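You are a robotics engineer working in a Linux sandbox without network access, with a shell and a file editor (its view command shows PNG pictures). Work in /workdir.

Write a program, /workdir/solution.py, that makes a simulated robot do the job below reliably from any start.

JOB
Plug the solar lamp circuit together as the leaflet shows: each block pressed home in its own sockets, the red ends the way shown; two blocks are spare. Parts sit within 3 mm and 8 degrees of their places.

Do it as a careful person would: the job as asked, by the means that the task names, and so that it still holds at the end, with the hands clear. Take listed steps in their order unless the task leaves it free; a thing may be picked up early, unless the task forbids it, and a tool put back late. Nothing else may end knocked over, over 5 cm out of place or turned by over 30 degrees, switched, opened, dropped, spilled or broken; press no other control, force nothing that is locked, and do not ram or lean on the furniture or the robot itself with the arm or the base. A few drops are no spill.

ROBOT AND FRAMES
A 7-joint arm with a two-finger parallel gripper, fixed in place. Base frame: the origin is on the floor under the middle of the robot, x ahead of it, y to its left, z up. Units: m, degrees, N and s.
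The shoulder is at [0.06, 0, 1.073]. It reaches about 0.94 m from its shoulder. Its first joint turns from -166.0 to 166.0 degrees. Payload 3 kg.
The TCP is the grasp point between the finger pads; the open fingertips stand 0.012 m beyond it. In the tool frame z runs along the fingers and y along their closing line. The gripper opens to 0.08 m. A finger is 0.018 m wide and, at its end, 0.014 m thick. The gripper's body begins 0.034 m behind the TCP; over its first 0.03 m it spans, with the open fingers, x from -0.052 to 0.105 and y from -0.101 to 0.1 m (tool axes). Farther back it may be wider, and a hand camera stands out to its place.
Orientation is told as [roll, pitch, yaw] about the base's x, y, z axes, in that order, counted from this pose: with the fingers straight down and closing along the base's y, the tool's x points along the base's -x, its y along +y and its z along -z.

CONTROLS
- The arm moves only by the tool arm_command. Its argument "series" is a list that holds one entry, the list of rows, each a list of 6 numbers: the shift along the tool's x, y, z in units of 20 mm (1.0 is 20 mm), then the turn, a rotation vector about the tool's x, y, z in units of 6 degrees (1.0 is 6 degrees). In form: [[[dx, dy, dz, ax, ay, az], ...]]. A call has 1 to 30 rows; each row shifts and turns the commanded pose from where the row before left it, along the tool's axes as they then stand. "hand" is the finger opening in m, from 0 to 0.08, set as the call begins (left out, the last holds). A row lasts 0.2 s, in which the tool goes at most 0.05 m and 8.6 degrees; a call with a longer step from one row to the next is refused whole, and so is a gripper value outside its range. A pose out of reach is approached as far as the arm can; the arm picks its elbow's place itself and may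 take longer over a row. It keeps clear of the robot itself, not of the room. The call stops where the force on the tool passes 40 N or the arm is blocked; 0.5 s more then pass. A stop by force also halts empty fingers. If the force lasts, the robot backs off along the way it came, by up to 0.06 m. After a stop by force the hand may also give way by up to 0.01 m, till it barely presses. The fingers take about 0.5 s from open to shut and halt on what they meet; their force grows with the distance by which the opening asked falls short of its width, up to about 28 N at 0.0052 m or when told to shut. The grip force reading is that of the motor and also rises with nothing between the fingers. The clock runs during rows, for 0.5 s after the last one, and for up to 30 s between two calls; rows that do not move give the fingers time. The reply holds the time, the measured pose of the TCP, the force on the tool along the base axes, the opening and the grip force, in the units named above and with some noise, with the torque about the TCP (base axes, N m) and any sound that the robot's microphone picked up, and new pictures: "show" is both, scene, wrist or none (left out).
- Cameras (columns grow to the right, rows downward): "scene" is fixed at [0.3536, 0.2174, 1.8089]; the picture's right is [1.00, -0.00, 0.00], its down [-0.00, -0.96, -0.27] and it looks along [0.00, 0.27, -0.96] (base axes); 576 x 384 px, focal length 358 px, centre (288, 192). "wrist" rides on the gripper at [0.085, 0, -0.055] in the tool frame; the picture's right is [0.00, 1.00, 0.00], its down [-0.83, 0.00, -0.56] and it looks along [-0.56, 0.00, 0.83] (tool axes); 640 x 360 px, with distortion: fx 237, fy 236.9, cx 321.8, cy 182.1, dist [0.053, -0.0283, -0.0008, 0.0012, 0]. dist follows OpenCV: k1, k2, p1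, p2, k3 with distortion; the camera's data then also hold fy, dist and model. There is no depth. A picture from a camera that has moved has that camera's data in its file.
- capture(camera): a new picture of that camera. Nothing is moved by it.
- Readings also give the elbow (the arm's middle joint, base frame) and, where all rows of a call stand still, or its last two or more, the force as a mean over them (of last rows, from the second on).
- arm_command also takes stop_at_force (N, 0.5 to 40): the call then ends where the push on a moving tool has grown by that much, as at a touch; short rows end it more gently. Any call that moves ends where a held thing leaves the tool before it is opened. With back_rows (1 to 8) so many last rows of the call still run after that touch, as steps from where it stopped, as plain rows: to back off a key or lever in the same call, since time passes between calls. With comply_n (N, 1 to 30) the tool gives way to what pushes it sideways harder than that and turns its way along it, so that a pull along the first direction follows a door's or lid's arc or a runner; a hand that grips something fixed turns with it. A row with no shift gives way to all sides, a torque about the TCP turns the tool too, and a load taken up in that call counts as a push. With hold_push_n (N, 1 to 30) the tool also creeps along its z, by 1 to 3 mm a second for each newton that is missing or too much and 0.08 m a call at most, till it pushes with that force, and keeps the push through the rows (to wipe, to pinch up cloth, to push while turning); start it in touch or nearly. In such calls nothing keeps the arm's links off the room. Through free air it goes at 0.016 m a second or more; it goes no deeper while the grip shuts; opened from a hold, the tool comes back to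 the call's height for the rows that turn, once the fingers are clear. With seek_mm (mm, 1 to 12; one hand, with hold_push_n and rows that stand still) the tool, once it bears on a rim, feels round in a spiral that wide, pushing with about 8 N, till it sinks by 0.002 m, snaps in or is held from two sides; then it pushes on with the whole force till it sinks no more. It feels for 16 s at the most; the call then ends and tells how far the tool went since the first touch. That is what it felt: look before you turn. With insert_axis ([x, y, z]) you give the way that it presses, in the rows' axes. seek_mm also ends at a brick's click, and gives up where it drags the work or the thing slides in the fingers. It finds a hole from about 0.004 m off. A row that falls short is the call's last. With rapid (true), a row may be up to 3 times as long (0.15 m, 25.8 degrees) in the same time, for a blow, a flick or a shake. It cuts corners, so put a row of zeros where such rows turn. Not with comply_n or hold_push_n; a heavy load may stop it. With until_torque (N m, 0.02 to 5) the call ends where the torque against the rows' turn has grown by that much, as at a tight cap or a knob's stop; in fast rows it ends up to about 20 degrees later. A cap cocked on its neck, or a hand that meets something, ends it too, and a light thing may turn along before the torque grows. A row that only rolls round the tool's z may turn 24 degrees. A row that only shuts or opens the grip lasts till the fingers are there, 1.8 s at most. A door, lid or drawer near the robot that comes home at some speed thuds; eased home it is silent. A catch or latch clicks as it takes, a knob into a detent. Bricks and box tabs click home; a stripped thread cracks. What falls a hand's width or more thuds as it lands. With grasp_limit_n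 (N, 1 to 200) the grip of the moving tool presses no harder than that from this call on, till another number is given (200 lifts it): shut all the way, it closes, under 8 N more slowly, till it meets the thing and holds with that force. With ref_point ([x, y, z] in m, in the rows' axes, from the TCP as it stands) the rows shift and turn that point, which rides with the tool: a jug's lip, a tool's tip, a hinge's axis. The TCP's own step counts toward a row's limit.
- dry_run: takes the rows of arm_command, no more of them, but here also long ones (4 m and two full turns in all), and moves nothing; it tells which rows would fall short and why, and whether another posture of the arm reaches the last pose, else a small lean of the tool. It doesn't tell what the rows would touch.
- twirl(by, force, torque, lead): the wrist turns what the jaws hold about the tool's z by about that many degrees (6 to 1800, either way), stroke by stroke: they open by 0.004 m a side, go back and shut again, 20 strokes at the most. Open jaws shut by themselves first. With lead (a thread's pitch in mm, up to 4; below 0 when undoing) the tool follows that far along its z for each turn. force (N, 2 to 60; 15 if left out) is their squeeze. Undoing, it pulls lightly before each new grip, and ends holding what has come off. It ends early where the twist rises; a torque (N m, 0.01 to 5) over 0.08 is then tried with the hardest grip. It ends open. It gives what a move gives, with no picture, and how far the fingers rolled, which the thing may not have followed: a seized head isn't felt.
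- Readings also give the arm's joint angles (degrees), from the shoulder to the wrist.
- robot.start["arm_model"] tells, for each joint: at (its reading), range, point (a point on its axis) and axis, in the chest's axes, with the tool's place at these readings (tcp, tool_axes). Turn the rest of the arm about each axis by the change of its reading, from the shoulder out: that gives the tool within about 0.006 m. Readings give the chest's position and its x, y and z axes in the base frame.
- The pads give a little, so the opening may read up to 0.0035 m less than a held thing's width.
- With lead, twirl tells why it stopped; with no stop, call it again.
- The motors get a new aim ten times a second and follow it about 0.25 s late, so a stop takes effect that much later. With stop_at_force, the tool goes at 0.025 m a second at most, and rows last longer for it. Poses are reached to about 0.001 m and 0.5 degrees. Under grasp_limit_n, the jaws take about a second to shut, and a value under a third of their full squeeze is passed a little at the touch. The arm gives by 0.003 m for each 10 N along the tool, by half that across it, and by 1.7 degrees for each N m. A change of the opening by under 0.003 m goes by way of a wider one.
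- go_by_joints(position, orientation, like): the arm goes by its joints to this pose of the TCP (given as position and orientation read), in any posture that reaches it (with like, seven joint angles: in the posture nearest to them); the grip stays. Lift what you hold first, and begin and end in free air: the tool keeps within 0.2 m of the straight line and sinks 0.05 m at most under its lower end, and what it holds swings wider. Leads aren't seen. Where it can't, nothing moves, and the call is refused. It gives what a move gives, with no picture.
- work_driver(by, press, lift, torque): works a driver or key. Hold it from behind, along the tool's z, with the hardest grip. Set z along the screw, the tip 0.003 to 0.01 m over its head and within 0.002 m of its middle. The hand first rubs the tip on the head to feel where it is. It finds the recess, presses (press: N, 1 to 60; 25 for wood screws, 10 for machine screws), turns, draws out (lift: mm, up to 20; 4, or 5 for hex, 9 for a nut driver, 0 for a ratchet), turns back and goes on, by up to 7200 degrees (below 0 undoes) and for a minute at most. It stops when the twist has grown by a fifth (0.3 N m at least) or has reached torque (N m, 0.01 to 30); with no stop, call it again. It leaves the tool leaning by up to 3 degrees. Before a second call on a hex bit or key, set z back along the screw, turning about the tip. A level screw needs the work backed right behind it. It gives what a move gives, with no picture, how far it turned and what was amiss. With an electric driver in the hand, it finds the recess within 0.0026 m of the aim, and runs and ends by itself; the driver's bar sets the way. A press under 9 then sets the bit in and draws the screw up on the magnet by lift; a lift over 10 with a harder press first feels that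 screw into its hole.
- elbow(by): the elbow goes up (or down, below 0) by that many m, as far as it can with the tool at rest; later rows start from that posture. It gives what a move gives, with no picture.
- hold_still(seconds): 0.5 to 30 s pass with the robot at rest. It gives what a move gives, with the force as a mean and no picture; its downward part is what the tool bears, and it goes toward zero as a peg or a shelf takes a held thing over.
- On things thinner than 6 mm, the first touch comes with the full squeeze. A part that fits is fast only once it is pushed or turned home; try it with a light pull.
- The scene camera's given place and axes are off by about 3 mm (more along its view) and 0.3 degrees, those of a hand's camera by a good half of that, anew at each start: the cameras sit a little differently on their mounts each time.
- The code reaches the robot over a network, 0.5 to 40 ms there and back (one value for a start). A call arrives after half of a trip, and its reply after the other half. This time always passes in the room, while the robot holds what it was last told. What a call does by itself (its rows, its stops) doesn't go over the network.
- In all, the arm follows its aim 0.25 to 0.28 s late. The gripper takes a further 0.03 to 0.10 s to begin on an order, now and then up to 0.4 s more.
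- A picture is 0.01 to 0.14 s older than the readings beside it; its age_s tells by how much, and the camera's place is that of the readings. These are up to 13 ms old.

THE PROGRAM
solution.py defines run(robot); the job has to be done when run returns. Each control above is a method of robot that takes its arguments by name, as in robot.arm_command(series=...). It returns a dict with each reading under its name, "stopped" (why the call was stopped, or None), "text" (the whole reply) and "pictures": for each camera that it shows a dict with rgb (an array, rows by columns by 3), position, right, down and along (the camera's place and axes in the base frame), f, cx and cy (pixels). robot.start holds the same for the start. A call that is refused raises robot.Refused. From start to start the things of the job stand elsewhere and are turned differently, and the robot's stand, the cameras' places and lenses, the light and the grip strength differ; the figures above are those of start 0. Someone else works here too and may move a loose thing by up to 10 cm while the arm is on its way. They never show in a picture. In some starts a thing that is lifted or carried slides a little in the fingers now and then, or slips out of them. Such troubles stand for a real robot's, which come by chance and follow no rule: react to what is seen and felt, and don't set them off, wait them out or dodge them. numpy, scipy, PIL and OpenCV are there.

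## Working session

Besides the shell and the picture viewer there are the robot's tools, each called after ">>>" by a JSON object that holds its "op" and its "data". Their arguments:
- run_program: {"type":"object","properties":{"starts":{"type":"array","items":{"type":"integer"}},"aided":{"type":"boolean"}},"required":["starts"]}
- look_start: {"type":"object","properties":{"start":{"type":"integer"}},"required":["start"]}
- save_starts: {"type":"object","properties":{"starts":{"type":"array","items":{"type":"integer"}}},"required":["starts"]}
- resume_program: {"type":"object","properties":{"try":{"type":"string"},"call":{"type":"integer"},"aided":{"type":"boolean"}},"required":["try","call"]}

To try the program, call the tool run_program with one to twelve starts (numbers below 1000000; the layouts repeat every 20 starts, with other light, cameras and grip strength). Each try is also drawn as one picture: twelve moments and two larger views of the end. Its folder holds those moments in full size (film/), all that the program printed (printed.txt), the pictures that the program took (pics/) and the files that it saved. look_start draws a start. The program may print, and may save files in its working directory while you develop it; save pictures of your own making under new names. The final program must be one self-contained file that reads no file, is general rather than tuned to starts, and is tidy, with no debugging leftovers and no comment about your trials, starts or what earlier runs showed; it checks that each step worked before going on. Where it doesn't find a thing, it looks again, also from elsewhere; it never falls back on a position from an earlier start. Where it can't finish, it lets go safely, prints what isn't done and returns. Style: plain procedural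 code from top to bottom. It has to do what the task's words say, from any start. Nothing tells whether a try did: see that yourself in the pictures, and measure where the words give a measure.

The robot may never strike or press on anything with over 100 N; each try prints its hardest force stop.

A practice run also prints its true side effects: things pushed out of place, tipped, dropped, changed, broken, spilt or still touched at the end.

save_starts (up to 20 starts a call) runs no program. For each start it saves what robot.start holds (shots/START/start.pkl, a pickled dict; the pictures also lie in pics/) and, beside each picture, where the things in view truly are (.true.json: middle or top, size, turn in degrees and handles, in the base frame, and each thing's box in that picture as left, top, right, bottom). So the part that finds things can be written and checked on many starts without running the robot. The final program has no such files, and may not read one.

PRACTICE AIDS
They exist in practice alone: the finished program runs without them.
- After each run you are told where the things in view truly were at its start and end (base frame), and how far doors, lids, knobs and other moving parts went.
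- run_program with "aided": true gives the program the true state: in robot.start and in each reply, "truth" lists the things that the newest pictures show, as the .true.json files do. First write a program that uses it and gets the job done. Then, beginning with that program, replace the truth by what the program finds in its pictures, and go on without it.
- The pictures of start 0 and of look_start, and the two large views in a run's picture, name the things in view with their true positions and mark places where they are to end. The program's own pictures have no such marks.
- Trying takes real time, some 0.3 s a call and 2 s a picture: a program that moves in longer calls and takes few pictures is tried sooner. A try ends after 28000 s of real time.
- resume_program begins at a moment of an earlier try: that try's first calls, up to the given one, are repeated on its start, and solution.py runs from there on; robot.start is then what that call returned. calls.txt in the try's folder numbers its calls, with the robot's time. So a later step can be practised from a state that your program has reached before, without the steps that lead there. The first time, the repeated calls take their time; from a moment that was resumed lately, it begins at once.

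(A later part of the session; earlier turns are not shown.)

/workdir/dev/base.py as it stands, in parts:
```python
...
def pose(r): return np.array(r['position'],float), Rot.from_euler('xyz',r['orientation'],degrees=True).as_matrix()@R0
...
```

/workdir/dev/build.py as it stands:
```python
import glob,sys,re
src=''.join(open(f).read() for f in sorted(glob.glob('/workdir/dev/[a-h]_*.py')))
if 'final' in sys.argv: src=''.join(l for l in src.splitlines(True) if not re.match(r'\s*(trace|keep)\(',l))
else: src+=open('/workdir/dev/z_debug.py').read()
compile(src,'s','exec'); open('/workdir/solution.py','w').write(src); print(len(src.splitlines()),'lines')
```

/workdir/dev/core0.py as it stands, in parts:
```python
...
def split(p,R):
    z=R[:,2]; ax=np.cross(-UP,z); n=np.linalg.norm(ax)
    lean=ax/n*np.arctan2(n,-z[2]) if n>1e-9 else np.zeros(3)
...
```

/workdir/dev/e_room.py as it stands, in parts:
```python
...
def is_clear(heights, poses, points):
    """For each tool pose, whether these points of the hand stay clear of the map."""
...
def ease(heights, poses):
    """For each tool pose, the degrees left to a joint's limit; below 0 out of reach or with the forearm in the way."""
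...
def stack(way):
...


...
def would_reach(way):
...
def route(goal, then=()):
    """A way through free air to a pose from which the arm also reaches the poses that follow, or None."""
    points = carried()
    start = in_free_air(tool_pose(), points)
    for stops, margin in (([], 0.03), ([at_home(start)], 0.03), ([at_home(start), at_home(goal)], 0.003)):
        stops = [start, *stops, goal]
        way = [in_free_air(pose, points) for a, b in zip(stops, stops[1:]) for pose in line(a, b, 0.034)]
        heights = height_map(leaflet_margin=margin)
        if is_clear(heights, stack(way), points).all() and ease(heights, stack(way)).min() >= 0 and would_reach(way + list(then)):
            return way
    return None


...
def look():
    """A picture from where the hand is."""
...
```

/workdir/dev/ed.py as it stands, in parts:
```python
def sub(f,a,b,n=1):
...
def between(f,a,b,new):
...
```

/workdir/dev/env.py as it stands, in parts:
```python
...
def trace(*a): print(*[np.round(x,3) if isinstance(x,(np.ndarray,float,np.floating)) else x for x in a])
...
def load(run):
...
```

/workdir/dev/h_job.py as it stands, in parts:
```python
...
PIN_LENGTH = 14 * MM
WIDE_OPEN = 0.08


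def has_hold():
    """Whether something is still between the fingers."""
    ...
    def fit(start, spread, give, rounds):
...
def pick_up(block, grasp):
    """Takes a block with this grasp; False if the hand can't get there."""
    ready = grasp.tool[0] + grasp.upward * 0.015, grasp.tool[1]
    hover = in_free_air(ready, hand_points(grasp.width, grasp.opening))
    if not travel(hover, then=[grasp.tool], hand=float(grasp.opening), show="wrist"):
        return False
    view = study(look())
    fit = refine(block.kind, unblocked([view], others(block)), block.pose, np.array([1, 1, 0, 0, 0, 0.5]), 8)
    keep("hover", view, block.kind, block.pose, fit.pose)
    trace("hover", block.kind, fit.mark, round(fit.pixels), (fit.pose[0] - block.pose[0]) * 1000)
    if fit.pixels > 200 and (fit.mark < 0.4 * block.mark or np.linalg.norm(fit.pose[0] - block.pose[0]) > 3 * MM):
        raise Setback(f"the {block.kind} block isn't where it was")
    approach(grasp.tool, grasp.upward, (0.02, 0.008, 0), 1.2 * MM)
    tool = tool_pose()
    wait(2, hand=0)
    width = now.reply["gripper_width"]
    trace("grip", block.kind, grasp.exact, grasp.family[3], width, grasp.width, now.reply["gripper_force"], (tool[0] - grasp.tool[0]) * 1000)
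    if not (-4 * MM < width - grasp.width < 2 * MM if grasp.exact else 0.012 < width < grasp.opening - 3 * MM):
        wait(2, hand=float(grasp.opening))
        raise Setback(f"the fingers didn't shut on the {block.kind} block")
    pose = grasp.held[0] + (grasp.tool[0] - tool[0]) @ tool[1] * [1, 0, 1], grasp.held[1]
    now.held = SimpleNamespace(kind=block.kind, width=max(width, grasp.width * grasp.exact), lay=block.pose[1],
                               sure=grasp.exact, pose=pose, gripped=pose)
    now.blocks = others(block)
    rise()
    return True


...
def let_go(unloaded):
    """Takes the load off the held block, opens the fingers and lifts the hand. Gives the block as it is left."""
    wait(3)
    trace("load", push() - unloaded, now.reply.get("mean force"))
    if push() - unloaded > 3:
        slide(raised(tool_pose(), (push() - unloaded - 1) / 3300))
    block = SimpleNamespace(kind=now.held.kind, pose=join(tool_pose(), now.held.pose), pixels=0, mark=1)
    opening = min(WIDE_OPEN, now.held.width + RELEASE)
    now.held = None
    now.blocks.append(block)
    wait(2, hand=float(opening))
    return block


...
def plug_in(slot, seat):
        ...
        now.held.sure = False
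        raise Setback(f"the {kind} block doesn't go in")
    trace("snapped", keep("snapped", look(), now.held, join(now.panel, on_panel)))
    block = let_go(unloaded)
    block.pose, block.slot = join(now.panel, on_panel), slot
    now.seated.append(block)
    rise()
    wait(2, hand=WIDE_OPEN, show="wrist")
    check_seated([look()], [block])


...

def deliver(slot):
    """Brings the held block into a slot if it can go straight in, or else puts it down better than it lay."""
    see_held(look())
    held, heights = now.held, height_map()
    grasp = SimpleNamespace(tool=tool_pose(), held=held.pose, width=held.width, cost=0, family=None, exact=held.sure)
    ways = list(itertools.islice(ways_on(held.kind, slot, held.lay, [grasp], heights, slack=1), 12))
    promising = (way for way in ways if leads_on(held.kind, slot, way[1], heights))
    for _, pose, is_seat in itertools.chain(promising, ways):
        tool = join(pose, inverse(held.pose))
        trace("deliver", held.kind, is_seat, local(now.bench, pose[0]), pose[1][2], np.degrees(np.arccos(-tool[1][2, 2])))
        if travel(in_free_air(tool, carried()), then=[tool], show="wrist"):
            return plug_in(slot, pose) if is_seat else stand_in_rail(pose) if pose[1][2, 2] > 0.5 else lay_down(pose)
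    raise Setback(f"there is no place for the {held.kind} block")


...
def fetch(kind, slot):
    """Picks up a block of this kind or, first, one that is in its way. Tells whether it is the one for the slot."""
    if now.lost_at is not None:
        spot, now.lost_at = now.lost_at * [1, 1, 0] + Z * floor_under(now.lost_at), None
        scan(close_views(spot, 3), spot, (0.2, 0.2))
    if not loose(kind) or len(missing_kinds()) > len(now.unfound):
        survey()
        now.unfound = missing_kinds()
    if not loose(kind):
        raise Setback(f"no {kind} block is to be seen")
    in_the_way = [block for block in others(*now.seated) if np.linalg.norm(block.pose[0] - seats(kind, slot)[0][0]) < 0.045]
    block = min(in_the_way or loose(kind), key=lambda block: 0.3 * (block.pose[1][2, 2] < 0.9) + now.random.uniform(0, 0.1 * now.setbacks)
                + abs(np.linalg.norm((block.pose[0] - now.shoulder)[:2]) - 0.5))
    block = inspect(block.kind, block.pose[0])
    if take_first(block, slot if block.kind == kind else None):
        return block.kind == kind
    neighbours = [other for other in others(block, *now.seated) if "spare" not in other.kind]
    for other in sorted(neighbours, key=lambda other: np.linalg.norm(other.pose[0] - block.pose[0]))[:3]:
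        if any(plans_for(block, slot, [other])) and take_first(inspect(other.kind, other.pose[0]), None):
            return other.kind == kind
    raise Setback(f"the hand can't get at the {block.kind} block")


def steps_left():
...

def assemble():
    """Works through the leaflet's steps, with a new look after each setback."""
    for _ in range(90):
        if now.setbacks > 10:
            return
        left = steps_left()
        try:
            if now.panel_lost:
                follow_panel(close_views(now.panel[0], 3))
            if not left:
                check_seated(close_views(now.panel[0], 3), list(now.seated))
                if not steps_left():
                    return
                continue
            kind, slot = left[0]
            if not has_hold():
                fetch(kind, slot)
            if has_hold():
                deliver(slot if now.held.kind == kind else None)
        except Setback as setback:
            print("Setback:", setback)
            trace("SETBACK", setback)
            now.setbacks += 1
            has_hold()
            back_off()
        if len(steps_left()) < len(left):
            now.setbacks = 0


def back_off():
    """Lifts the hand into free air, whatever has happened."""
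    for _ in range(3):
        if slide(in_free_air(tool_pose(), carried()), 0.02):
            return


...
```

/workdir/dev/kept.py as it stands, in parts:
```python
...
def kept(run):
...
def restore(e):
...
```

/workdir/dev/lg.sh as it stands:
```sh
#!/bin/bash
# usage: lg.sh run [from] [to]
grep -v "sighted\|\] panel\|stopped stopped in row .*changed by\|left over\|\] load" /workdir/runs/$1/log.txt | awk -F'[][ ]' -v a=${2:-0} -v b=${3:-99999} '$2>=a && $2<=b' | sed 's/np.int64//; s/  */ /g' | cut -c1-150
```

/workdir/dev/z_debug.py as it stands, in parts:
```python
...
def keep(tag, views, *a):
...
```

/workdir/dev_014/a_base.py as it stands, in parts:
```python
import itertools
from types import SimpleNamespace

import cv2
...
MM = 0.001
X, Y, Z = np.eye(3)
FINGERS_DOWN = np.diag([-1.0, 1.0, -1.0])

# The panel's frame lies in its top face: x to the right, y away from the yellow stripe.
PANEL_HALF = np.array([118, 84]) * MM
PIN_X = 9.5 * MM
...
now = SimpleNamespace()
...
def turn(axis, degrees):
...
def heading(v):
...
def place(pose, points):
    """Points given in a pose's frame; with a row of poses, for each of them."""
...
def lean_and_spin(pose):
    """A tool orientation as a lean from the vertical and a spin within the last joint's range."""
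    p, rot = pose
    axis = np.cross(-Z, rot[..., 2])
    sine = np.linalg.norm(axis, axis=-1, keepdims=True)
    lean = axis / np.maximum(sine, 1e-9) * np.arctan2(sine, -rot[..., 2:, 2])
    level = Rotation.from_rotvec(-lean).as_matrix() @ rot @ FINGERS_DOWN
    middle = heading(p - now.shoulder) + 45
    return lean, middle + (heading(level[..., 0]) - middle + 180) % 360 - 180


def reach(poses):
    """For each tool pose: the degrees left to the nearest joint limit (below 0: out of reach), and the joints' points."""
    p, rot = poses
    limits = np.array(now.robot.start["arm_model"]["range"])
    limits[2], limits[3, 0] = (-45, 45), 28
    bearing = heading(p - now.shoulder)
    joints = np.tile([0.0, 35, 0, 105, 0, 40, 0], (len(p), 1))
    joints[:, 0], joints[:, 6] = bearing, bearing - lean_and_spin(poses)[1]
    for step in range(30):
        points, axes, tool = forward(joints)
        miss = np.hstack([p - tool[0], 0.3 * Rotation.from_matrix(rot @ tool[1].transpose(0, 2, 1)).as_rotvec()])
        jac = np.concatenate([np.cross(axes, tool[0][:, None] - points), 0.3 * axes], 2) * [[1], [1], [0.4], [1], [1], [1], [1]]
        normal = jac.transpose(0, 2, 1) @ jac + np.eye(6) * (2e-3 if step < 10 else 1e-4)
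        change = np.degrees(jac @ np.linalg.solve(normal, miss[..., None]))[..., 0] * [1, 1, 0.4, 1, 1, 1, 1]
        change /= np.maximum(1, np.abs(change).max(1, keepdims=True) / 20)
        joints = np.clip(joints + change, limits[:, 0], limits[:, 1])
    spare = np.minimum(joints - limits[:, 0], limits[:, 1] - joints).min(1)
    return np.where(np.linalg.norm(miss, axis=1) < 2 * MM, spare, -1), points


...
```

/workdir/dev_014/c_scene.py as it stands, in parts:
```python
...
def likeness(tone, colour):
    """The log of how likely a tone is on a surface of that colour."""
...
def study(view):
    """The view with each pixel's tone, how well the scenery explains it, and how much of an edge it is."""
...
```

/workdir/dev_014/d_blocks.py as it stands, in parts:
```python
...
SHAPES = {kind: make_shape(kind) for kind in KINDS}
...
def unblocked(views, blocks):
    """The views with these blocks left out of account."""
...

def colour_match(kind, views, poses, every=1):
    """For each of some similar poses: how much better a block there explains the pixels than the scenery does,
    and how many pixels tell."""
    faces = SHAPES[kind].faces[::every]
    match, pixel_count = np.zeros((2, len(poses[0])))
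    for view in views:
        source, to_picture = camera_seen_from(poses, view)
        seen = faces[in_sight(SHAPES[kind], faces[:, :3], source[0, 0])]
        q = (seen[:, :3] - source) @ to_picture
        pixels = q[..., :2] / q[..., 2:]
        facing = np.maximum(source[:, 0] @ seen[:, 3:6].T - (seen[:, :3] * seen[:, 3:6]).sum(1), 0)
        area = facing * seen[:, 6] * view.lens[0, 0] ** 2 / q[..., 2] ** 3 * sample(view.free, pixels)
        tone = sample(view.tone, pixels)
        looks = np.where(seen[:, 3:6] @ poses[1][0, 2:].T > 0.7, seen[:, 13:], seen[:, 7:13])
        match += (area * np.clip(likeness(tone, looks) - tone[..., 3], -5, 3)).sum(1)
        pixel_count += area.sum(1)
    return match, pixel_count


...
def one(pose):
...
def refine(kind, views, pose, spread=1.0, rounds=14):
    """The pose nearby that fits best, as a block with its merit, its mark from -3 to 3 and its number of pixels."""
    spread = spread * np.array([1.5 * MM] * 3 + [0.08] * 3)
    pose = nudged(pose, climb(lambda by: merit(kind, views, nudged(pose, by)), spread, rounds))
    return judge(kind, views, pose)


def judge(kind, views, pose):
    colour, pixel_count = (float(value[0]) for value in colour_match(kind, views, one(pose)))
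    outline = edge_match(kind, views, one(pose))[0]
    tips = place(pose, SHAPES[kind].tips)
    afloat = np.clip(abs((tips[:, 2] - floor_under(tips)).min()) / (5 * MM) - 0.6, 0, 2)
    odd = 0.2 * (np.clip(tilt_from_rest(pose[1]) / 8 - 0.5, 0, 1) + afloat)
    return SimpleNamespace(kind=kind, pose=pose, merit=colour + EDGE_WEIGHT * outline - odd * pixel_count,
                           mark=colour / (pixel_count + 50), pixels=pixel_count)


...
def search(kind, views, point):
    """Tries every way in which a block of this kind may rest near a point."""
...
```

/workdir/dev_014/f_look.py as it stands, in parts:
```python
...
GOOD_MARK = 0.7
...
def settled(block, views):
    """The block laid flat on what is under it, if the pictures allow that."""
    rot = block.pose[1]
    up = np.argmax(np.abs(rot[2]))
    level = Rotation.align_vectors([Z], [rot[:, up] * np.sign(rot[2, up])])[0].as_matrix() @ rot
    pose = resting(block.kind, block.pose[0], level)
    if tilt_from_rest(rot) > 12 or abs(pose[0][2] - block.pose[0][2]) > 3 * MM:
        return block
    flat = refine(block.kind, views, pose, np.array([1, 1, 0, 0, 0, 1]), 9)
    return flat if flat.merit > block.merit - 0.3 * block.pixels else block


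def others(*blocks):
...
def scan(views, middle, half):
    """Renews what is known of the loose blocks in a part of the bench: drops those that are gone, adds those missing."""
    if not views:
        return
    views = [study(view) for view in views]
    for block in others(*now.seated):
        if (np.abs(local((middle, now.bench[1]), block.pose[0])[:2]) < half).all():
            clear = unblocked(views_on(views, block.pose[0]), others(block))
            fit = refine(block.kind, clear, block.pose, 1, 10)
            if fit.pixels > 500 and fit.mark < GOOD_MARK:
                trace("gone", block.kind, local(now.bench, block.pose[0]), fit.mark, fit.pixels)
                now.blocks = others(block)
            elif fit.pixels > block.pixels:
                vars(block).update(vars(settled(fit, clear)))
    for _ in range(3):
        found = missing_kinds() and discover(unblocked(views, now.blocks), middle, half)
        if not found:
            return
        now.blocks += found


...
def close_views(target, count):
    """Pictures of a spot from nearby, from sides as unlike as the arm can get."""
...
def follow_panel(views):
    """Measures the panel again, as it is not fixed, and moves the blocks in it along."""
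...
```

```bash
cd /workdir; python3 - <<'E'
import pickle,numpy as np
R=pickle.load(open('dev/pres.pkl','rb'))
d={}
for a,b in zip(R,R[1:]):
    if a[0]=='seat' and b[0]=='flip' and a[5]>100: d.setdefault(a[2],[]).append((round((a[6]-b[6])/a[5],1),int(a[5])))
for k,v in d.items(): print(k,sorted(v))
print([ (r[2],round(r[3],1),round(r[4],1),int(r[5]),r[7],r[8]) for r in R if r[0]=='hover' and r[1]==0 and (r[3]+3*r[4]<4.5 or r[5]<400 or r[6]>1.5)])
print(sorted(int(r[5]) for r in R if r[0]=='seat')[:20])
E
```

```text
diode [(np.float64(0.2), 1646), (np.float64(0.5), 2336), (np.float64(0.5), 2355), (np.float64(0.5), 2410), (np.float64(0.6), 2275), (np.float64(0.6), 2310), (np.float64(0.6), 2349), (np.float64(0.6), 2365), (np.float64(0.7), 7447), (np.float64(0.8), 6916), (np.float64(1.0), 7092), (np.float64(1.0), 14034), (np.float64(1.1), 6955), (np.float64(1.1), 10097), (np.float64(1.2), 6882)]
solar [(np.float64(1.7), 2315), (np.float64(1.7), 2430), (np.float64(1.9), 7404), (np.float64(2.1), 8707), (np.float64(2.3), 6815), (np.float64(2.5), 2185), (np.float64(2.8), 5851), (np.float64(2.9), 2265), (np.float64(3.2), 9413), (np.float64(3.3), 10261), (np.float64(3.9), 2302), (np.float64(4.0), 2281), (np.float64(4.0), 2345), (np.float64(4.3), 2176), (np.float64(4.3), 4262)]
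capacitor [(np.float64(2.6), 2367), (np.float64(2.7), 6716), (np.float64(2.8), 7004), (np.float64(2.8), 9235), (np.float64(3.0), 6809), (np.float64(3.1), 6689), (np.float64(3.3), 6668), (np.float64(3.4), 2305), (np.float64(3.4), 6171), (np.float64(4.0), 2362), (np.float64(4.0), 2415), (np.float64(4.0), 2471), (np.float64(4.1), 2337), (np.float64(4.1), 2461), (np.float64(4.1), 2512)]
lamp [(np.float64(2.5), 2665), (np.float64(2.6), 2247), (np.float64(2.6), 6869), (np.float64(2.9), 3450), (np.float64(3.0), 7139), (np.float64(3.2), 2562), (np.float64(3.2), 2609), (np.float64(3.3), 2470), (np.float64(3.3), 5618), (np.float64(3.3), 9935), (np.float64(3.5), 12762), (np.float64(3.7), 2595), (np.float64(3.8), 2475), (np.float64(4.0), 2493), (np.float64(4.0), 2636)]
[('lamp', 1.9, np.float64(0.8), 2420, '018_start28', 355), ('link', 2.5, np.float64(2.0), 1740, '018_start29', 65), ('link', 2.2, np.float64(2.2), 1678, '018_start29', 92), ('link', 2.9, np.float64(0.4), 1064, '018_start29', 182), ('link', 2.7, np.float64(2.4), 2749, '018_start29', 295), ('link', 2.1, np.float64(2.2), 1689, '018_start29', 322), ('lamp', 1.8, np.float64(0.9), 2015, '018_start31', 520), ('lamp', 2.1, np.float64(0.7), 2209, '019_start22', 460), ('diode', 2.7, np.float64(1.3), 2098, '019_start24', 318), ('lamp', 2.4, np.float64(0.4), 2214, '019_start24', 438), ('resistor', 0.5, np.float64(1.2), 1269, '019_start24', 490), ('resistor', 0.3, np.float64(1.3), 1272, '019_start24', 501), ('resistor', 0.3, np.float64(1.1), 1235, '019_start24', 512), ('resistor', 0.3, np.float64(1.0), 1263, '019_start24', 523), ('resistor', -0.0, np.float64(0.6), 1269, '019_start24', 534), ('resistor', 0.3, np.float64(1.1), 1285, '019_start24', 544), ('fuse', 2.0, np.float64(0.6), 2853, '019_start25', 381)]
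[1343, 1589, 1629, 1646, 1665, 1685, 1747, 1786, 1793, 1796, 1806, 1810, 1812, 1823, 1827, 1835, 1836, 1840, 1840, 1841]
```

```bash
cd /workdir; cat dev/ed.py; cat > /tmp/e1.py <<'E'
exec(open('/workdir/dev/ed.py').read())
sub(D,'def colour_match(kind, views, poses, every=1):','def colour_match(kind, views, poses, every=1, most=3):')
sub(D,'np.clip(likeness(tone, looks) - tone[..., 3], -5, 3)','np.clip(likeness(tone, looks) - tone[..., 3], -5, most)')
sub(D,'''    """The pose nearby that fits best, as a block with its merit, its mark from -3 to 3 and its number of pixels."""
''','''    """The block at the pose nearby that fits best."""
''')
sub(D,'''def judge(kind, views, pose):
''','''def judge(kind, views, pose):
    """A block at a pose, with its merit, its colours' mark from -3 to 3, its number of pixels, and whether it is gone.
    Glare can spoil the colours of a face, so the edges also count for that."""
''')
sub(D,'''                           mark=colour / (pixel_count + 50), pixels=pixel_count)
''','''                           mark=mark, pixels=pixel_count, gone=pixel_count > 300 and mark + 3 * sharpness < 0)


def flipped(pose):
    return pose[0], pose[1] @ turn(Z, 180)


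def red_end_lead(kind, views, pose):
    """By how much each pixel's colour speaks for the red end being where the pose has it, and not at the other end."""
    (right, pixel_count), (wrong, _) = (colour_match(kind, views, one(way), most=12) for way in (pose, flipped(pose)))
    return (right - wrong)[0] / (pixel_count[0] + 300) if SHAPES[kind].polar else 0
''')
sub(D,'''    tips = place(pose, SHAPES[kind].tips)
    afloat''','''    mark, sharpness = colour / (pixel_count + 50), outline / np.sqrt((pixel_count + 50) * max(1, len(views)))
    tips = place(pose, SHAPES[kind].tips)
    afloat''')
E
python3 /tmp/e1.py; cat > dev/t_pol.py <<'E'
exec(open('/workdir/dev/kept.py').read())
import multiprocessing as mp
def job(run):
    K=kept(run); out=[]
    for e in K:
        if e[1]>700: break
        if e[0] in('hover','seated'):
            kind=(lambda a:a[0] if e[0]=='hover' else a[0].kind)(pickle.loads(e[4]))
            if not SHAPES[kind].polar: continue
            V,a=restore(e); S=[study(v) for v in V]; pose=a[1] if e[0]=='hover' else a[0].pose
            u=unblocked(S,[o for o in now.blocks if np.linalg.norm(o.pose[0]-pose[0])>0.005])
            out.append((e[0],kind,round(red_end_lead(kind,u,pose),1)))
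    return out
R=[r for o in mp.Pool(2).map(job,[r.split('/')[-1] for r in sorted(glob.glob('/workdir/runs/01[89]*'))],1) for r in o]
for k in sorted({r[:2] for r in R}): print(k,sorted(float(r[2]) for r in R if r[:2]==k))
E
cat dev/env.py | head -26; python3 dev/t_pol.py
```

```text
def sub(f,a,b,n=1):
    s=open(f).read(); assert s.count(a)==n,(f,a,s.count(a)); open(f,'w').write(s.replace(a,b))
def between(f,a,b,new):
    s=open(f).read(); i=s.index(a); j=s.index(b,i) if b else len(s); open(f,'w').write(s[:i]+new+s[j:])
A,B,C,D,E,F,G,H=['/workdir/dev/'+n+'.py' for n in 'a_base b_cam c_scene d_blocks e_room f_look g_plan h_job'.split()]
import pickle,time,sys,glob,os
def trace(*a): print(*[np.round(x,3) if isinstance(x,(np.ndarray,float,np.floating)) else x for x in a])
def quiet(*a): pass
keep=quiet
for f in sorted(glob.glob('/workdir/dev/[a-h]_*.py')): exec(compile(open(f).read(),f,'exec'))
np.set_printoptions(suppress=True,linewidth=200)
sys.path.insert(0,'/workdir/dev'); import lay
def old_view(d):
    e=Rotation.from_matrix(d['tool'][1]@FINGERS_DOWN).as_euler('xyz',degrees=True); R=d['given'][1]
    pic=dict(rgb=d['rgb'],position=d['given'][0],right=R[:,0],down=R[:,1],along=R[:,2],f=d['focal'][0],fy=d['focal'][1],cx=d['centre'][0],cy=d['centre'][1],dist=list(d['dist']))
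    n='wrist' if d['on_hand'] else 'scene'
    v=make_view(dict(position=d['tool'][0],orientation=e,gripper_width=d['opening'],pictures={n:pic}),n); v.tag=d['tag']; v.truth=d['truth']; return v
def load(run):
    d=pickle.load(open(f'/workdir/runs/{run}/data.pkl','rb')); s=int(run.split('start')[1])%20
    now.robot=SimpleNamespace(start=pickle.load(open(f'/workdir/shots/{s}/start.pkl','rb'))); now.shoulder=np.array([.06,0,1.073])
    now.panel,now.mount=pickle.load(open(f'/workdir/runs/{run}/cal.pkl','rb')); now.bench=now.panel
    V=[old_view(v) for v in d['views']]; B=d['blocks']
    c,y=lay.board(s); now.bias=now.panel[0]-[*c,.781]
    for b in B: b['kind']=b['name'][:-6]; b['at']=np.array(b['centre'])+now.bias
    x=[x for v in V for x in (v.truth or []) if 'leaflet' in x['name']][0]; R=turn(Z,x['yaw'])
    now.leaflet=(np.array([*x['centre'][:2],0.75])+now.bias+R@[0,-0.0965,0],R)
    now.white=find_white([v for v in V if v.tag in('high','cal','survey')]); now.blocks=[]; now.held=None
    return V,B
def crop(v,p,half=45,sc=2.5,img=None):
    c=project(v,np.array(p)); im=cv2.getRectSubPix(v.rgb if img is None else img,(2*half,2*half),tuple(map(float,c)))
    return cv2.resize(im,None,fx=sc,fy=sc,interpolation=cv2.INTER_CUBIC)[::-1,::-1]
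('hover', 'capacitor') [4.1, 5.0, 5.0, 5.1, 5.2, 5.5, 5.6, 5.7]
('hover', 'diode') [1.8, 2.1, 2.2, 2.3, 2.9, 2.9, 3.0, 3.0, 3.4, 3.4, 3.4, 3.6, 3.7]
('hover', 'lamp') [3.1, 3.4, 4.6, 4.9, 4.9, 5.5, 5.8, 5.8, 5.8, 5.9]
('hover', 'solar') [1.9, 2.3, 2.5, 2.5, 2.6, 3.2, 3.4, 4.1, 4.2, 4.5, 4.9, 5.1, 5.2]
('seated', 'capacitor') [2.8, 3.6, 3.7, 3.8, 4.1, 4.2, 4.4, 4.5, 4.8, 5.0, 5.0, 5.0, 5.1, 5.4, 5.5]
('seated', 'diode') [0.1, 1.4, 1.8, 1.9, 2.0, 2.0, 2.0, 2.1, 2.4, 2.5, 2.6, 2.6, 2.7, 2.7, 2.7]
('seated', 'lamp') [2.6, 2.8, 3.0, 3.1, 3.1, 3.2, 3.2, 3.5, 3.6, 3.7, 3.8, 4.2, 4.4, 4.8, 5.0]
('seated', 'solar') [2.5, 2.7, 2.8, 3.0, 3.4, 3.5, 3.8, 4.0, 4.6, 4.7, 4.9, 5.0, 5.1, 5.1, 5.8]
```

```bash
cd /workdir; cat > /tmp/e2.py <<'E'
exec(open('/workdir/dev/ed.py').read())
sub(A,'''    joints[:, 0], joints[:, 6] = bearing, bearing - lean_and_spin(poses)[1]
''','''    spin = lean_and_spin(poses)[1]
    joints[:, 0], joints[:, 6] = bearing, bearing - spin
''')
sub(A,'''    spare = np.minimum(joints - limits[:, 0], limits[:, 1] - joints).min(1)
''','''    spare = np.minimum(joints - limits[:, 0], limits[:, 1] - joints).min(1)
    spare = np.minimum(spare, 174 - np.abs(spin - bearing - MIDDLE_SPIN))
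''')
sub(A,"heading(p - now.shoulder) + 45","heading(p - now.shoulder) + MIDDLE_SPIN")
sub(A,'''FINGERS_DOWN = np.diag([-1.0, 1.0, -1.0])
''','''FINGERS_DOWN = np.diag([-1.0, 1.0, -1.0])
# The tool's spin, beside the arm's bearing, at which the last joint is in the middle of its range.
MIDDLE_SPIN = 45
''')
sub(E,'''        if is_clear(heights, stack(way), points).all() and ease(heights, stack(way)).min() >= 0 and would_reach(way + list(then)):
''','''        good = is_clear(heights, stack(way), points) & (ease(heights, stack(way)) >= 0)
        if good[min(4, good.argmax()):].all() and good[-1] and would_reach(way + list(then)):
''')
sub(F,'''    """The block laid flat on what is under it, if the pictures allow that."""
    rot = block.pose[1]
''','''    """The block with its red end the right way, and laid flat on what is under it if the pictures allow that."""
    if red_end_lead(block.kind, views, block.pose) < -0.3:
        block = refine(block.kind, views, flipped(block.pose))
    rot = block.pose[1]
''')
sub(F,"if fit.pixels > 500 and fit.mark < GOOD_MARK:","if fit.gone or fit.pixels > 500 and fit.mark < GOOD_MARK / 2:")
sub(H,"if fit.pixels > 200 and (fit.mark < 0.4 * block.mark or np.linalg.norm(fit.pose[0] - block.pose[0]) > 3 * MM):",
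      "if fit.gone or fit.pixels > 300 and np.linalg.norm(fit.pose[0] - block.pose[0]) > 3 * MM:")
sub(H,"pixels=0, mark=1)","pixels=0)")
between(H,"    check_seated([look()], [block])","def deliver(slot)",'''    if not_in_seat([look()], [block]):
        check_seated([block])


def not_in_seat(views, blocks):
    """Those of these blocks that the pictures don't show in their seats, or show the wrong way round."""
    follow_panel(views)
    views, wrong = [study(view) for view in views], []
    for block in blocks:
        clear = unblocked(views, others(block))
        trace("seated", block.kind, round(judge(block.kind, clear, block.pose).mark, 1), round(judge(block.kind, clear, block.pose).pixels), red_end_lead(block.kind, clear, block.pose))
        keep("seated", views, block)
        if judge(block.kind, clear, block.pose).gone or red_end_lead(block.kind, clear, block.pose) < -0.7:
            wrong.append(block)
    return wrong


def check_seated(blocks):
    """Looks at these blocks from several sides, and counts those as loose again that don't sit right."""
    for block in not_in_seat(close_views(np.mean([block.pose[0] for block in blocks], 0), 3), blocks):
        print("The", block.kind, "block doesn't sit right.")
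        now.seated = [other for other in now.seated if other is not block]
        del block.slot


''')
between(H,"def assemble():","def back_off():",'''def work_on(kind, slot):
    """Moves one block: into the slot, or on its way there."""
    if not has_hold():
        fetch(kind, slot)
    if has_hold():
        deliver(slot if now.held.kind == kind else None)


def assemble():
    """Works through the leaflet's steps and checks them all, with a new look after each setback."""
    rounds = Counter()
    while max(rounds.values(), default=0) < MOST_ROUNDS:
        step = next(iter(steps_left()), None)
        rounds[step] += 1
        try:
            if now.panel_lost:
                follow_panel(close_views(now.panel[0], 3))
            if step:
                work_on(*step)
            else:
                check_seated(now.seated)
                if not steps_left():
                    return
            now.setbacks = 0
        except Setback as setback:
            print("Setback:", setback)
            trace("SETBACK", setback)
            now.setbacks += 1
            has_hold()
            back_off()


''')
sub(H,"WIDE_OPEN = 0.08\n","WIDE_OPEN = 0.08\n# How often a step is tried, counting the moves that turn a block over.\nMOST_ROUNDS = 20\n")
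sub(A,"import itertools\n","import itertools\nfrom collections import Counter\n")
sub(H,'''    """Picks up a block of this kind or, first, one that is in its way. Tells whether it is the one for the slot."""''','''    """Picks up a block of this kind or, first, one that is in its way."""''')
sub(H,"        return block.kind == kind\n","        return\n")
sub(H,"            return other.kind == kind\n","            return\n")
sub(H,"np.degrees(np.arccos(-tool[1][2, 2])))","np.degrees(np.arccos(min(1, -tool[1][2, 2]))))")
E
python3 /tmp/e2.py; sed -i 's/else: o+=.*/elif w[2]=="short": o+=":%.0f"%float(re.findall(r"\\[([^\\]]*)\\]",l)[1].split()[2])/' dev/sm.sh; cat dev/sm.sh; grep -n "short\|deliver" runs/019_start25/log.txt | grep -v "\] short\|\] deliver" | head -3
```

```text
#!/bin/bash
# short summary of runs
for r in "$@"; do echo "== $r"; grep -h "SETBACK\|CRASH\|HEARD\|END\|no route" /workdir/runs/$r/log.txt | cut -c1-100 | head -${N:-14}
grep -h "short\|deliver" /workdir/runs/$r/log.txt | uniq | python3 -c "
import sys,re
o=''
for l in sys.stdin:
    w=l.split()
    if w[2]=='deliver': o+=' '+w[3][:4]+('S' if w[4]=='True' else 'R' if re.search(r' 1\.? *\] [\d.]+\$',l) else 'L')+'%.0f'%float(w[-1])
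    elif w[2]=="short": o+=":%.0f"%float(re.findall(r"\[([^\]]*)\]",l)[1].split()[2])
print(o)"; done
300:[506 981s] dry would fall short: row 16 (row 16: the arm would meet the robot's body; short by 0.001 m and 3.0 degrees; no clear posture reaches the last pose from here; it do
303:[517 999s] dry would fall short: row 17 (row 17: the arm would meet the robot's body; short by 0.003 m and 3.0 degrees; another posture of the arm reaches the last pose)
310:[534 1033s] dry would fall short: row 8 (row 8: the arm would meet the robot's body; short by 0.003 m and 6.0 degrees; no clear posture reaches the last pose from here; it does
```

```bash
cd /workdir; cat > dev/sm.py <<'E'
import sys,re,glob
for pat in sys.argv[1:]:
  for r in sorted(glob.glob(f'/workdir/runs/{pat}*')):
    print('==',r.split('/')[-1]); o=''; last=None; n=0
    for l in open(r+'/log.txt'):
        w=l.split()
        if l==last or len(w)<3: continue
        last=l
        if w[2] in('SETBACK','CRASH','HEARD','END','gone') or w[2:4]==['no','route'] or (w[2]=='stopped' and 'changed by' not in l and 'sank' not in l and 'snap' not in l):
            n+=1
            if n<20 or w[2]=='END': print(' ',re.sub(' +',' ',l.strip())[:120])
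        if w[2]=='grip' and 'False' in w: o+=' p'
        if w[2]=='deliver': o+=' '+w[3][:4]+('S' if 'True' in w else 'R' if re.search(r' 1\.? *\] [\d.]+$',l) else 'L')+'%.0f'%float(w[-1])
        elif w[2]=='short': o+=':%.0f'%float(re.findall(r'\[([^\]]*)\]',l)[1].split()[2])
    print(o[:700])
E
python3 dev/sm.py 019_start25; python3 dev/build.py
```

```text
== 019_start25
  [508 988s] SETBACK the resistor block isn't where it was
  [522 1013s] SETBACK the resistor block isn't where it was
  [536 1037s] SETBACK the resistor block isn't where it was
  [550 1065s] SETBACK the resistor block isn't where it was
  [596 1141s] END cpu 152 left 0
 linkS0:0 linkS0:0 linkS1:12:-0 linkS4:0 linkS1:-1 linkS0:0 p diodL20:1 diodS65:-0 p solaL30:-1 solaR64:1 solaS1:0 fuseS5:0 capaS0:1 lampS1:0 resiL10:-1 resiS35:0
1733 lines
```

>>> {"op": "run_program", "data": {"starts": [44,26,30,32,33]}}

```text
start 44: the program ran to its end; ended at 1073 s after 545 calls; force stops 0; side effects: none; picture: runs/020_start44/film.png
truly, at the start (base frame, m): solar block middle [0.134, 0.67, 0.778], turned 174.0 degrees; diode block middle [0.427, 0.397, 0.768], turned 54.0 degrees; capacitor block middle [-0.016, 0.614, 0.782], turned -135.0 degrees; fuse block middle [0.518, 0.294, 0.78], turned -92.0 degrees; resistor block middle [-0.053, 0.801, 0.765], turned -50.0 degrees; lamp block middle [0.427, 0.499, 0.783], turned 165.0 degrees; link block middle [0.117, 0.508, 0.777], turned 174.0 degrees; link block middle [0.287, 0.334, 0.777], turned 106.0 degrees; link block middle [0.038, 0.593, 0.777], turned 14.0 degrees; link block middle [0.545, 0.518, 0.757], turned -13.0 degrees; link block middle [0.087, 0.541, 0.777], turned -92.0 degrees; link block middle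 [0.382, 0.214, 0.777], turned 48.0 degrees; spare resistor block middle [0.448, 0.245, 0.782], turned -45.0 degrees
truly, at the end (base frame, m): solar block middle [0.219, 0.629, 0.786], turned 45.0 degrees; diode block middle [0.261, 0.628, 0.788], turned 135.0 degrees; capacitor block middle [0.261, 0.586, 0.791], turned 45.0 degrees; fuse block middle [0.303, 0.586, 0.788], turned -45.0 degrees; resistor block middle [0.346, 0.501, 0.788], turned 45.0 degrees; lamp block middle [0.303, 0.459, 0.791], turned 45.0 degrees; link block middle [0.176, 0.544, 0.785], turned 135.0 degrees; link block middle [0.176, 0.586, 0.785], turned -135.0 degrees; link block middle [0.261, 0.459, 0.785], turned 135.0 degrees; link block middle [0.346, 0.543, 0.785], turned 135.0 degrees; link block middle [0.218, 0.501, 0.785], turned 135.0 degrees; link block middle [0.219, 0.544, 0.785], turned 45.0 degrees; circuit work board middle [0.244, 0.527, 0.762], turned -45.0 degrees; socket panel middle [0.261, 0.544, 0.77], turned -45.0 degrees; spare resistor block middle [0.448, 0.245, 0.782], turned -45.0 degrees; spare lamp block middle [0.086, 0.777, 0.785], turned -45.0 degrees
All twelve blocks are plugged in.

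start 26: the program ran to its end; ended at 1238 s after 586 calls; force stops 0; side effects: none; picture: runs/020_start26/film.png
truly, at the start (base frame, m): solar block middle [0.134, 0.52, 0.778], turned -47.0 degrees; diode block middle [0.58, 0.226, 0.78], turned -52.0 degrees; capacitor block middle [0.066, 0.751, 0.773], turned -42.0 degrees; fuse block middle [0.381, 0.628, 0.761], turned -163.0 degrees; resistor block middle [0.31, 0.326, 0.78], turned -163.0 degrees; lamp block middle [0.423, 0.32, 0.783], turned -3.0 degrees; link block middle [0.269, 0.644, 0.777], turned 128.0 degrees; link block middle [0.489, 0.257, 0.777], turned -156.0 degrees; link block middle [0.471, 0.506, 0.777], turned -41.0 degrees; link block middle [0.222, 0.399, 0.777], turned 128.0 degrees; link block middle [0.036, 0.558, 0.777], turned 155.0 degrees; link block middle [0.295, 0.222, 0.768], turned -71.0 degrees; circuit work board middle [0.315, 0.456, 0.762], turned -45.0 degrees; socket panel middle [0.332, 0.474, 0.77], turned -45.0 degrees; spare lamp block middle [0.156, 0.706, 0.785], turned -45.0 degrees
truly, at the end (base frame, m): solar block middle [0.134, 0.52, 0.778], turned -47.0 degrees; diode block middle [0.58, 0.226, 0.78], turned -52.0 degrees; capacitor block middle [0.066, 0.751, 0.773], turned -42.0 degrees; fuse block middle [0.381, 0.628, 0.761], turned -163.0 degrees; resistor block middle [0.31, 0.326, 0.78], turned -163.0 degrees; lamp block middle [0.423, 0.32, 0.783], turned -3.0 degrees; link block middle [0.289, 0.473, 0.785], turned -135.0 degrees; link block middle [0.247, 0.473, 0.785], turned -45.0 degrees; link block middle [0.247, 0.516, 0.785], turned 45.0 degrees; link block middle [0.332, 0.388, 0.785], turned 135.0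 degrees; link block middle [0.289, 0.431, 0.785], turned 135.0 degrees; link block middle [0.413, 0.466, 0.796], turned 180.0 degrees; spare lamp block middle [0.156, 0.706, 0.785], turned -45.0 degrees; circuit work board middle [0.315, 0.456, 0.762], turned -45.0 degrees; socket panel middle [0.332, 0.473, 0.77], turned -45.0 degrees
Setback: the link block isn't where it was
Setback: no link block is to be seen
Setback: the link block isn't where it was
Setback: no link block is to be seen
Setback: no link block is to be seen
Setback: the link block isn't where it was
Setback: the link block isn't where it was
Setback: no link block is to be seen
Setback: the link block isn't where it was
Setback: no link block is to be seen
Setback: no link block is to be seen
Setback: no link block is to be seen
Setback: the link block isn't where it was
Setback: no link block is to be seen
Setback: no link block is to be seen
Setback: the link block isn't where it was
Setback: no link block is to be seen
Setback: no link block is to be seen
Setback: no link block is to be seen
Not done: the link block at (60, 60) mm on the panel.
Not done: the diode block at (-60, 60) mm on the panel.
Not done: the solar block at (-90, 30) mm on the panel.
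Not done: the fuse block at (0, 60) mm on the panel.
Not done: the capacitor block at (-30, 30) mm on the panel.
Not done: the lamp block at (90, -30) mm on the panel.
Not done: the resistor block at (90, 30) mm on the panel.

start 30: the program ran to its end; ended at 870 s after 433 calls; force stops 0; side effects: none; picture: runs/020_start30/film.png
truly, at the start (base frame, m): solar block middle [0.444, 0.483, 0.778], turned 104.0 degrees; diode block middle [0.683, -0.14, 0.78], turned -133.0 degrees; capacitor block middle [0.705, 0.377, 0.773], turned 45.0 degrees; fuse block middle [0.515, -0.189, 0.771], turned 149.0 degrees; resistor block middle [0.71, 0.495, 0.763], turned 179.0 degrees; lamp block middle [0.452, 0.091, 0.783], turned -40.0 degrees; link block middle [0.41, 0.439, 0.777], turned -177.0 degrees; link block middle [0.437, 0.167, 0.777], turned -31.0 degrees; link block middle [0.43, 0.329, 0.777], turned 78.0 degrees; link block middle [0.453, -0.082, 0.777], turned -135.0 degrees; link block middle [0.556, 0.61, 0.768], turned -145.0 degrees; link block middle [0.549, -0.008, 0.777], turned -48.0 degrees; spare lamp block middle [0.61, 0.489, 0.785], turned -90.0 degrees; circuit work board middle [0.545, 0.2, 0.762], turned -90.0 degrees; socket panel middle [0.57, 0.2, 0.77], turned -90.0 degrees
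truly, at the end (base frame, m): solar block middle [0.599, 0.29, 0.786], turned 0.0 degrees; diode block middle [0.629, 0.26, 0.788], turned 90.0 degrees; capacitor block middle [0.599, 0.23, 0.791], turned 0.0 degrees; fuse block middle [0.629, 0.2, 0.788], turned -90.0 degrees; resistor block middle [0.599, 0.11, 0.788], turned 0.0 degrees; lamp block middle [0.539, 0.11, 0.791], turned 0.0 degrees; link block middle [0.509, 0.14, 0.785], turned -90.0 degrees; link block middle [0.539, 0.29, 0.785], turned -179.0 degrees; link block middle [0.509, 0.26, 0.785], turned 90.0 degrees; link block middle [0.539, 0.23, 0.785], turned -180.0 degrees; link block middle [0.629, 0.14, 0.785], turned 90.0 degrees; link block middle [0.509, 0.2, 0.785], turned 90.0 degrees; socket panel middle [0.569, 0.2, 0.77], turned -90.0 degrees; circuit work board middle [0.545, 0.2, 0.762], turned -90.0 degrees; spare lamp block middle [0.61, 0.489, 0.785], turned -90.0 degrees; spare resistor block middle [0.49, -0.144, 0.782], turned -90.0 degrees
All twelve blocks are plugged in.

start 32: the program ran to its end; ended at 1365 s after 688 calls; force stops 0; side effects: none; picture: runs/020_start32/film.png
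truly, at the start (base frame, m): solar block middle [0.132, 0.771, 0.778], turned -134.0 degrees; diode block middle [0.235, 0.502, 0.78], turned -50.0 degrees; capacitor block middle [0.034, 0.782, 0.759], turned -117.0 degrees; fuse block middle [0.704, 0.349, 0.78], turned -159.0 degrees; resistor block middle [0.349, 0.425, 0.78], turned -55.0 degrees; lamp block middle [0.609, 0.493, 0.783], turned 57.0 degrees; link block middle [0.289, 0.641, 0.777], turned -126.0 degrees; link block middle [0.466, 0.407, 0.766], turned 32.0 degrees; link block middle [0.161, 0.74, 0.777], turned 162.0 degrees; link block middle [0.629, 0.313, 0.777], turned 135.0 degrees; link block middle [0.209, 0.547, 0.777], turned -35.0 degrees; link block middle [0.778, 0.453, 0.768], turned -74.0 degrees; spare resistor block middle [0.59, 0.245, 0.782], turned -45.0 degrees
truly, at the end (base frame, m): solar block middle [0.359, 0.629, 0.786], turned 45.0 degrees; diode block middle [0.402, 0.629, 0.788], turned 135.0 degrees; capacitor block middle [0.402, 0.586, 0.791], turned 45.0 degrees; fuse block middle [0.444, 0.586, 0.788], turned 135.0 degrees; resistor block middle [0.486, 0.501, 0.788], turned -135.0 degrees; lamp block middle [0.444, 0.459, 0.791], turned 45.0 degrees; link block middle [0.401, 0.459, 0.785], turned -45.0 degrees; link block middle [0.359, 0.544, 0.785], turned 45.0 degrees; link block middle [0.317, 0.586, 0.785], turned -135.0 degrees; link block middle [0.359, 0.501, 0.785], turned 135.0 degrees; link block middle [0.317, 0.544, 0.785], turned -45.0 degrees; link block middle [0.486, 0.543, 0.785], turned -46.0 degrees; circuit work board middle [0.385, 0.527, 0.762], turned -45.0 degrees; socket panel middle [0.401, 0.544, 0.77], turned -45.0 degrees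; spare resistor block middle [0.59, 0.245, 0.782], turned -45.0 degrees; spare lamp block middle [0.227, 0.777, 0.785], turned -45.0 degrees
Setback: the hand met something
Setback: the hand met something
Setback: the hand met something
Setback: the hand met something
Setback: the hand met something
Setback: the arm was stopped on its way
The link block has slipped out.
Setback: the fingers didn't shut on the capacitor block
Setback: the capacitor block isn't where it was
All twelve blocks are plugged in.

start 33: the program ran to its end; ended at 1220 s after 621 calls; force stops 0; side effects: none; picture: runs/020_start33/film.png
truly, at the start (base frame, m): solar block middle [0.024, 0.788, 0.768], turned -109.0 degrees; diode block middle [0.47, 0.372, 0.78], turned -148.0 degrees; capacitor block middle [-0.063, 0.654, 0.765], turned -17.0 degrees; fuse block middle [0.599, 0.404, 0.78], turned 19.0 degrees; resistor block middle [0.327, 0.803, 0.759], turned 53.0 degrees; lamp block middle [0.526, 0.338, 0.783], turned 148.0 degrees; link block middle [0.356, 0.685, 0.777], turned 122.0 degrees; link block middle [0.409, 0.308, 0.777], turned 51.0 degrees; link block middle [0.395, 0.64, 0.777], turned 166.0 degrees; link block middle [0.153, 0.544, 0.777], turned 137.0 degrees; link block middle [0.069, 0.522, 0.757], turned 78.0 degrees; link block middle [0.407, 0.461, 0.777], turned 179.0 degrees; socket panel middle [0.297, 0.58, 0.77], turned -45.0 degrees; circuit work board middle [0.279, 0.562, 0.762], turned -45.0 degrees; spare lamp block middle [0.121, 0.812, 0.785], turned -45.0 degrees; spare resistor block middle [0.484, 0.28, 0.782], turned -45.0 degrees
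truly, at the end (base frame, m): solar block middle [0.254, 0.664, 0.786], turned 45.0 degrees; diode block middle [0.297, 0.664, 0.788], turned 135.0 degrees; capacitor block middle [0.297, 0.622, 0.791], turned 45.0 degrees; fuse block middle [0.339, 0.622, 0.788], turned 135.0 degrees; resistor block middle [0.382, 0.537, 0.788], turned -135.0 degrees; lamp block middle [0.339, 0.495, 0.791], turned 45.0 degrees; link block middle [0.212, 0.622, 0.785], turned 45.0 degrees; link block middle [0.212, 0.579, 0.785], turned 135.0 degrees; link block middle [0.382, 0.579, 0.785], turned -45.0 degrees; link block middle [0.255, 0.537, 0.785], turned 135.0 degrees; link block middle [0.255, 0.579, 0.785], turned 45.0 degrees; link block middle [0.297, 0.495, 0.785], turned 136.0 degrees; circuit work board middle [0.279, 0.562, 0.762], turned -45.0 degrees; socket panel middle [0.297, 0.579, 0.77], turned -45.0 degrees; spare resistor block middle [0.484, 0.28, 0.782], turned -45.0 degrees; spare lamp block middle [0.121, 0.812, 0.785], turned -45.0 degrees
Setback: the link block has slid in the fingers
The link block has slipped out.
Setback: the lift was stopped
The resistor block has slipped out.
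All twelve blocks are plugged in.
```

```bash
cd /workdir; python3 dev/sm.py 020; dev/lg.sh 020_start26 165 260
```

```text
== 020_start26
  [210 428s] SETBACK the link block isn't where it was
  [229 458s] SETBACK no link block is to be seen
  [256 529s] SETBACK the link block isn't where it was
  [279 564s] SETBACK no link block is to be seen
  [299 604s] SETBACK no link block is to be seen
  [326 677s] SETBACK the link block isn't where it was
  [335 694s] SETBACK the link block isn't where it was
  [356 721s] SETBACK no link block is to be seen
  [380 787s] SETBACK the link block isn't where it was
  [402 818s] SETBACK no link block is to be seen
  [422 861s] SETBACK no link block is to be seen
  [440 899s] SETBACK no link block is to be seen
  [466 975s] SETBACK the link block isn't where it was
  [483 998s] SETBACK no link block is to be seen
  [502 1042s] SETBACK no link block is to be seen
  [525 1109s] SETBACK the link block isn't where it was
  [543 1134s] SETBACK no link block is to be seen
  [562 1172s] SETBACK no link block is to be seen
  [582 1216s] SETBACK no link block is to be seen
  [586 1238s] END cpu 411 left 7
 linkS1:0 linkS1:-0 linkS0:-0 linkS3:13:1 linkS1:12:0 linkL50:-2
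== 020_start30
  [433 870s] END cpu 138 left 0
 linkS1:1 linkS0:-0 linkS1:-0 linkS0:12:1 linkS10:0 linkS0:0 diodS0:0 solaS1:0 fuseS0:0 capaS1:1 lampS0:0 p resiL27:0 resiR65:8:-5 resiS1:0
== 020_start32
  [166 334s] SETBACK the hand met something
  [181 366s] SETBACK the hand met something
  [196 403s] SETBACK the hand met something
  [211 440s] SETBACK the hand met something
  [278 588s] SETBACK the hand met something
  [301 629s] stopped stopped in row 13: the held thing left the tool; the commanded pose is now the measured one [0.0, -0.
  [301 629s] SETBACK the arm was stopped on its way
  [528 1064s] SETBACK the fingers didn't shut on the capacitor block
  [536 1081s] SETBACK the capacitor block isn't where it was
  [688 1365s] END cpu 213 left 0
 linkS0:13:0 linkS1:1 linkS1:0 linkS1:-0 linkL26:-0 linkL54:-1 p linkL5 linkR60:1 linkS0:-0 linkL25:-0 linkS55:0 diodS10:13:-0 solaS1:-0 fuseS0:0 capaL21:-1 capaR40:1 capaS0:1 lampS1:0 resiS0:0
== 020_start33
  [48 118s] SETBACK the link block has slid in the fingers
  [239 469s] no route [0.087 0.155 0.057]
  [239 469s] no route [0.087 0.155 0.058]
  [239 469s] no route [0.088 0.159 0.058]
  [239 469s] no route [0.088 0.159 0.059]
  [239 469s] no route [0.089 0.155 0.057]
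  [543 1071s] stopped stopped in row 6: the held thing left the tool; the commanded pose is now the measured one [-0.5, 0.
  [543 1071s] SETBACK the lift was stopped
  [621 1220s] END cpu 179 left 0
 linkS0 linkS0:12:0 linkS1:12:-0 linkS0:0 linkS1:0 linkR40:1 linkS1:11:0 p linkL15:-1 linkR40:-0 linkS1:13:1 diodS0:12:0 p solaL0:-1 solaR64:-1 solaS1:0 fuseS1:0 capaS25:0 lampS1:-0 p resiL30:1 resiR70:-1 resiS0:13:1
== 020_start44
  [545 1073s] END cpu 157 left 0
 linkS1:12:0 linkS1:-0 linkS1:-0 linkS0:0 linkS5:12:-0 p linkL15:-1 linkR60:1 linkS1:12:-0 p diodL0:1 diodR65:8:-5 diodS1:12:-0 solaS6:0 fuseS0:0 capaS0:1 lampS0:1 resiL10:-1 resiR40:-0 resiS0:-0
[166 342s] held link 80 [0.3 0.1 0.2] far 9 [ 1.3 -0.5 0.8]
[170 348s] short link [-0. 0.4 12. ] False the force on the tool changed by
[171 351s] stopped stopped in row 3: it sank and bears again, or is held from two sides; the commanded pose is now the measured one [0.9, -0.8, -0.1]
[171 351s] short link [-0.2 -0.3 0.4] True it sank and bears again, or is h
[172 352s] snapped None
[176 359s] seated link 1.0 1945 0
[185 375s] inspected link 1.7 [ 0.151 -0.205 -0.02 ] [ 0. -0. -1.] -72.5
[188 381s] hover link 2.4 2456 [-0.657 -0.627 0. ]
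[192 389s] grip link True -40 0.014 0.014 43.6 [0.711 0.224 0.357]
[194 392s] held link 45 [ 0.2 -0.3 -0.3] far 16 [ 1.2 -1.4 -3.5]
[194 392s] deliver link False [0.07 0.05 0.015] [1. 0. 0.] 50.2
[200 406s] short link [-0.7 0.5 -1.5] True : the force on the tool changed b
[210 428s] SETBACK the link block isn't where it was
[229 458s] leaflet [-0.121 0.165 -0.031] 0.817
[229 458s] SETBACK no link block is to be seen
[249 498s] leaflet [-0.121 0.164 -0.031] 0.894
[256 529s] SETBACK the link block isn't where it was
```

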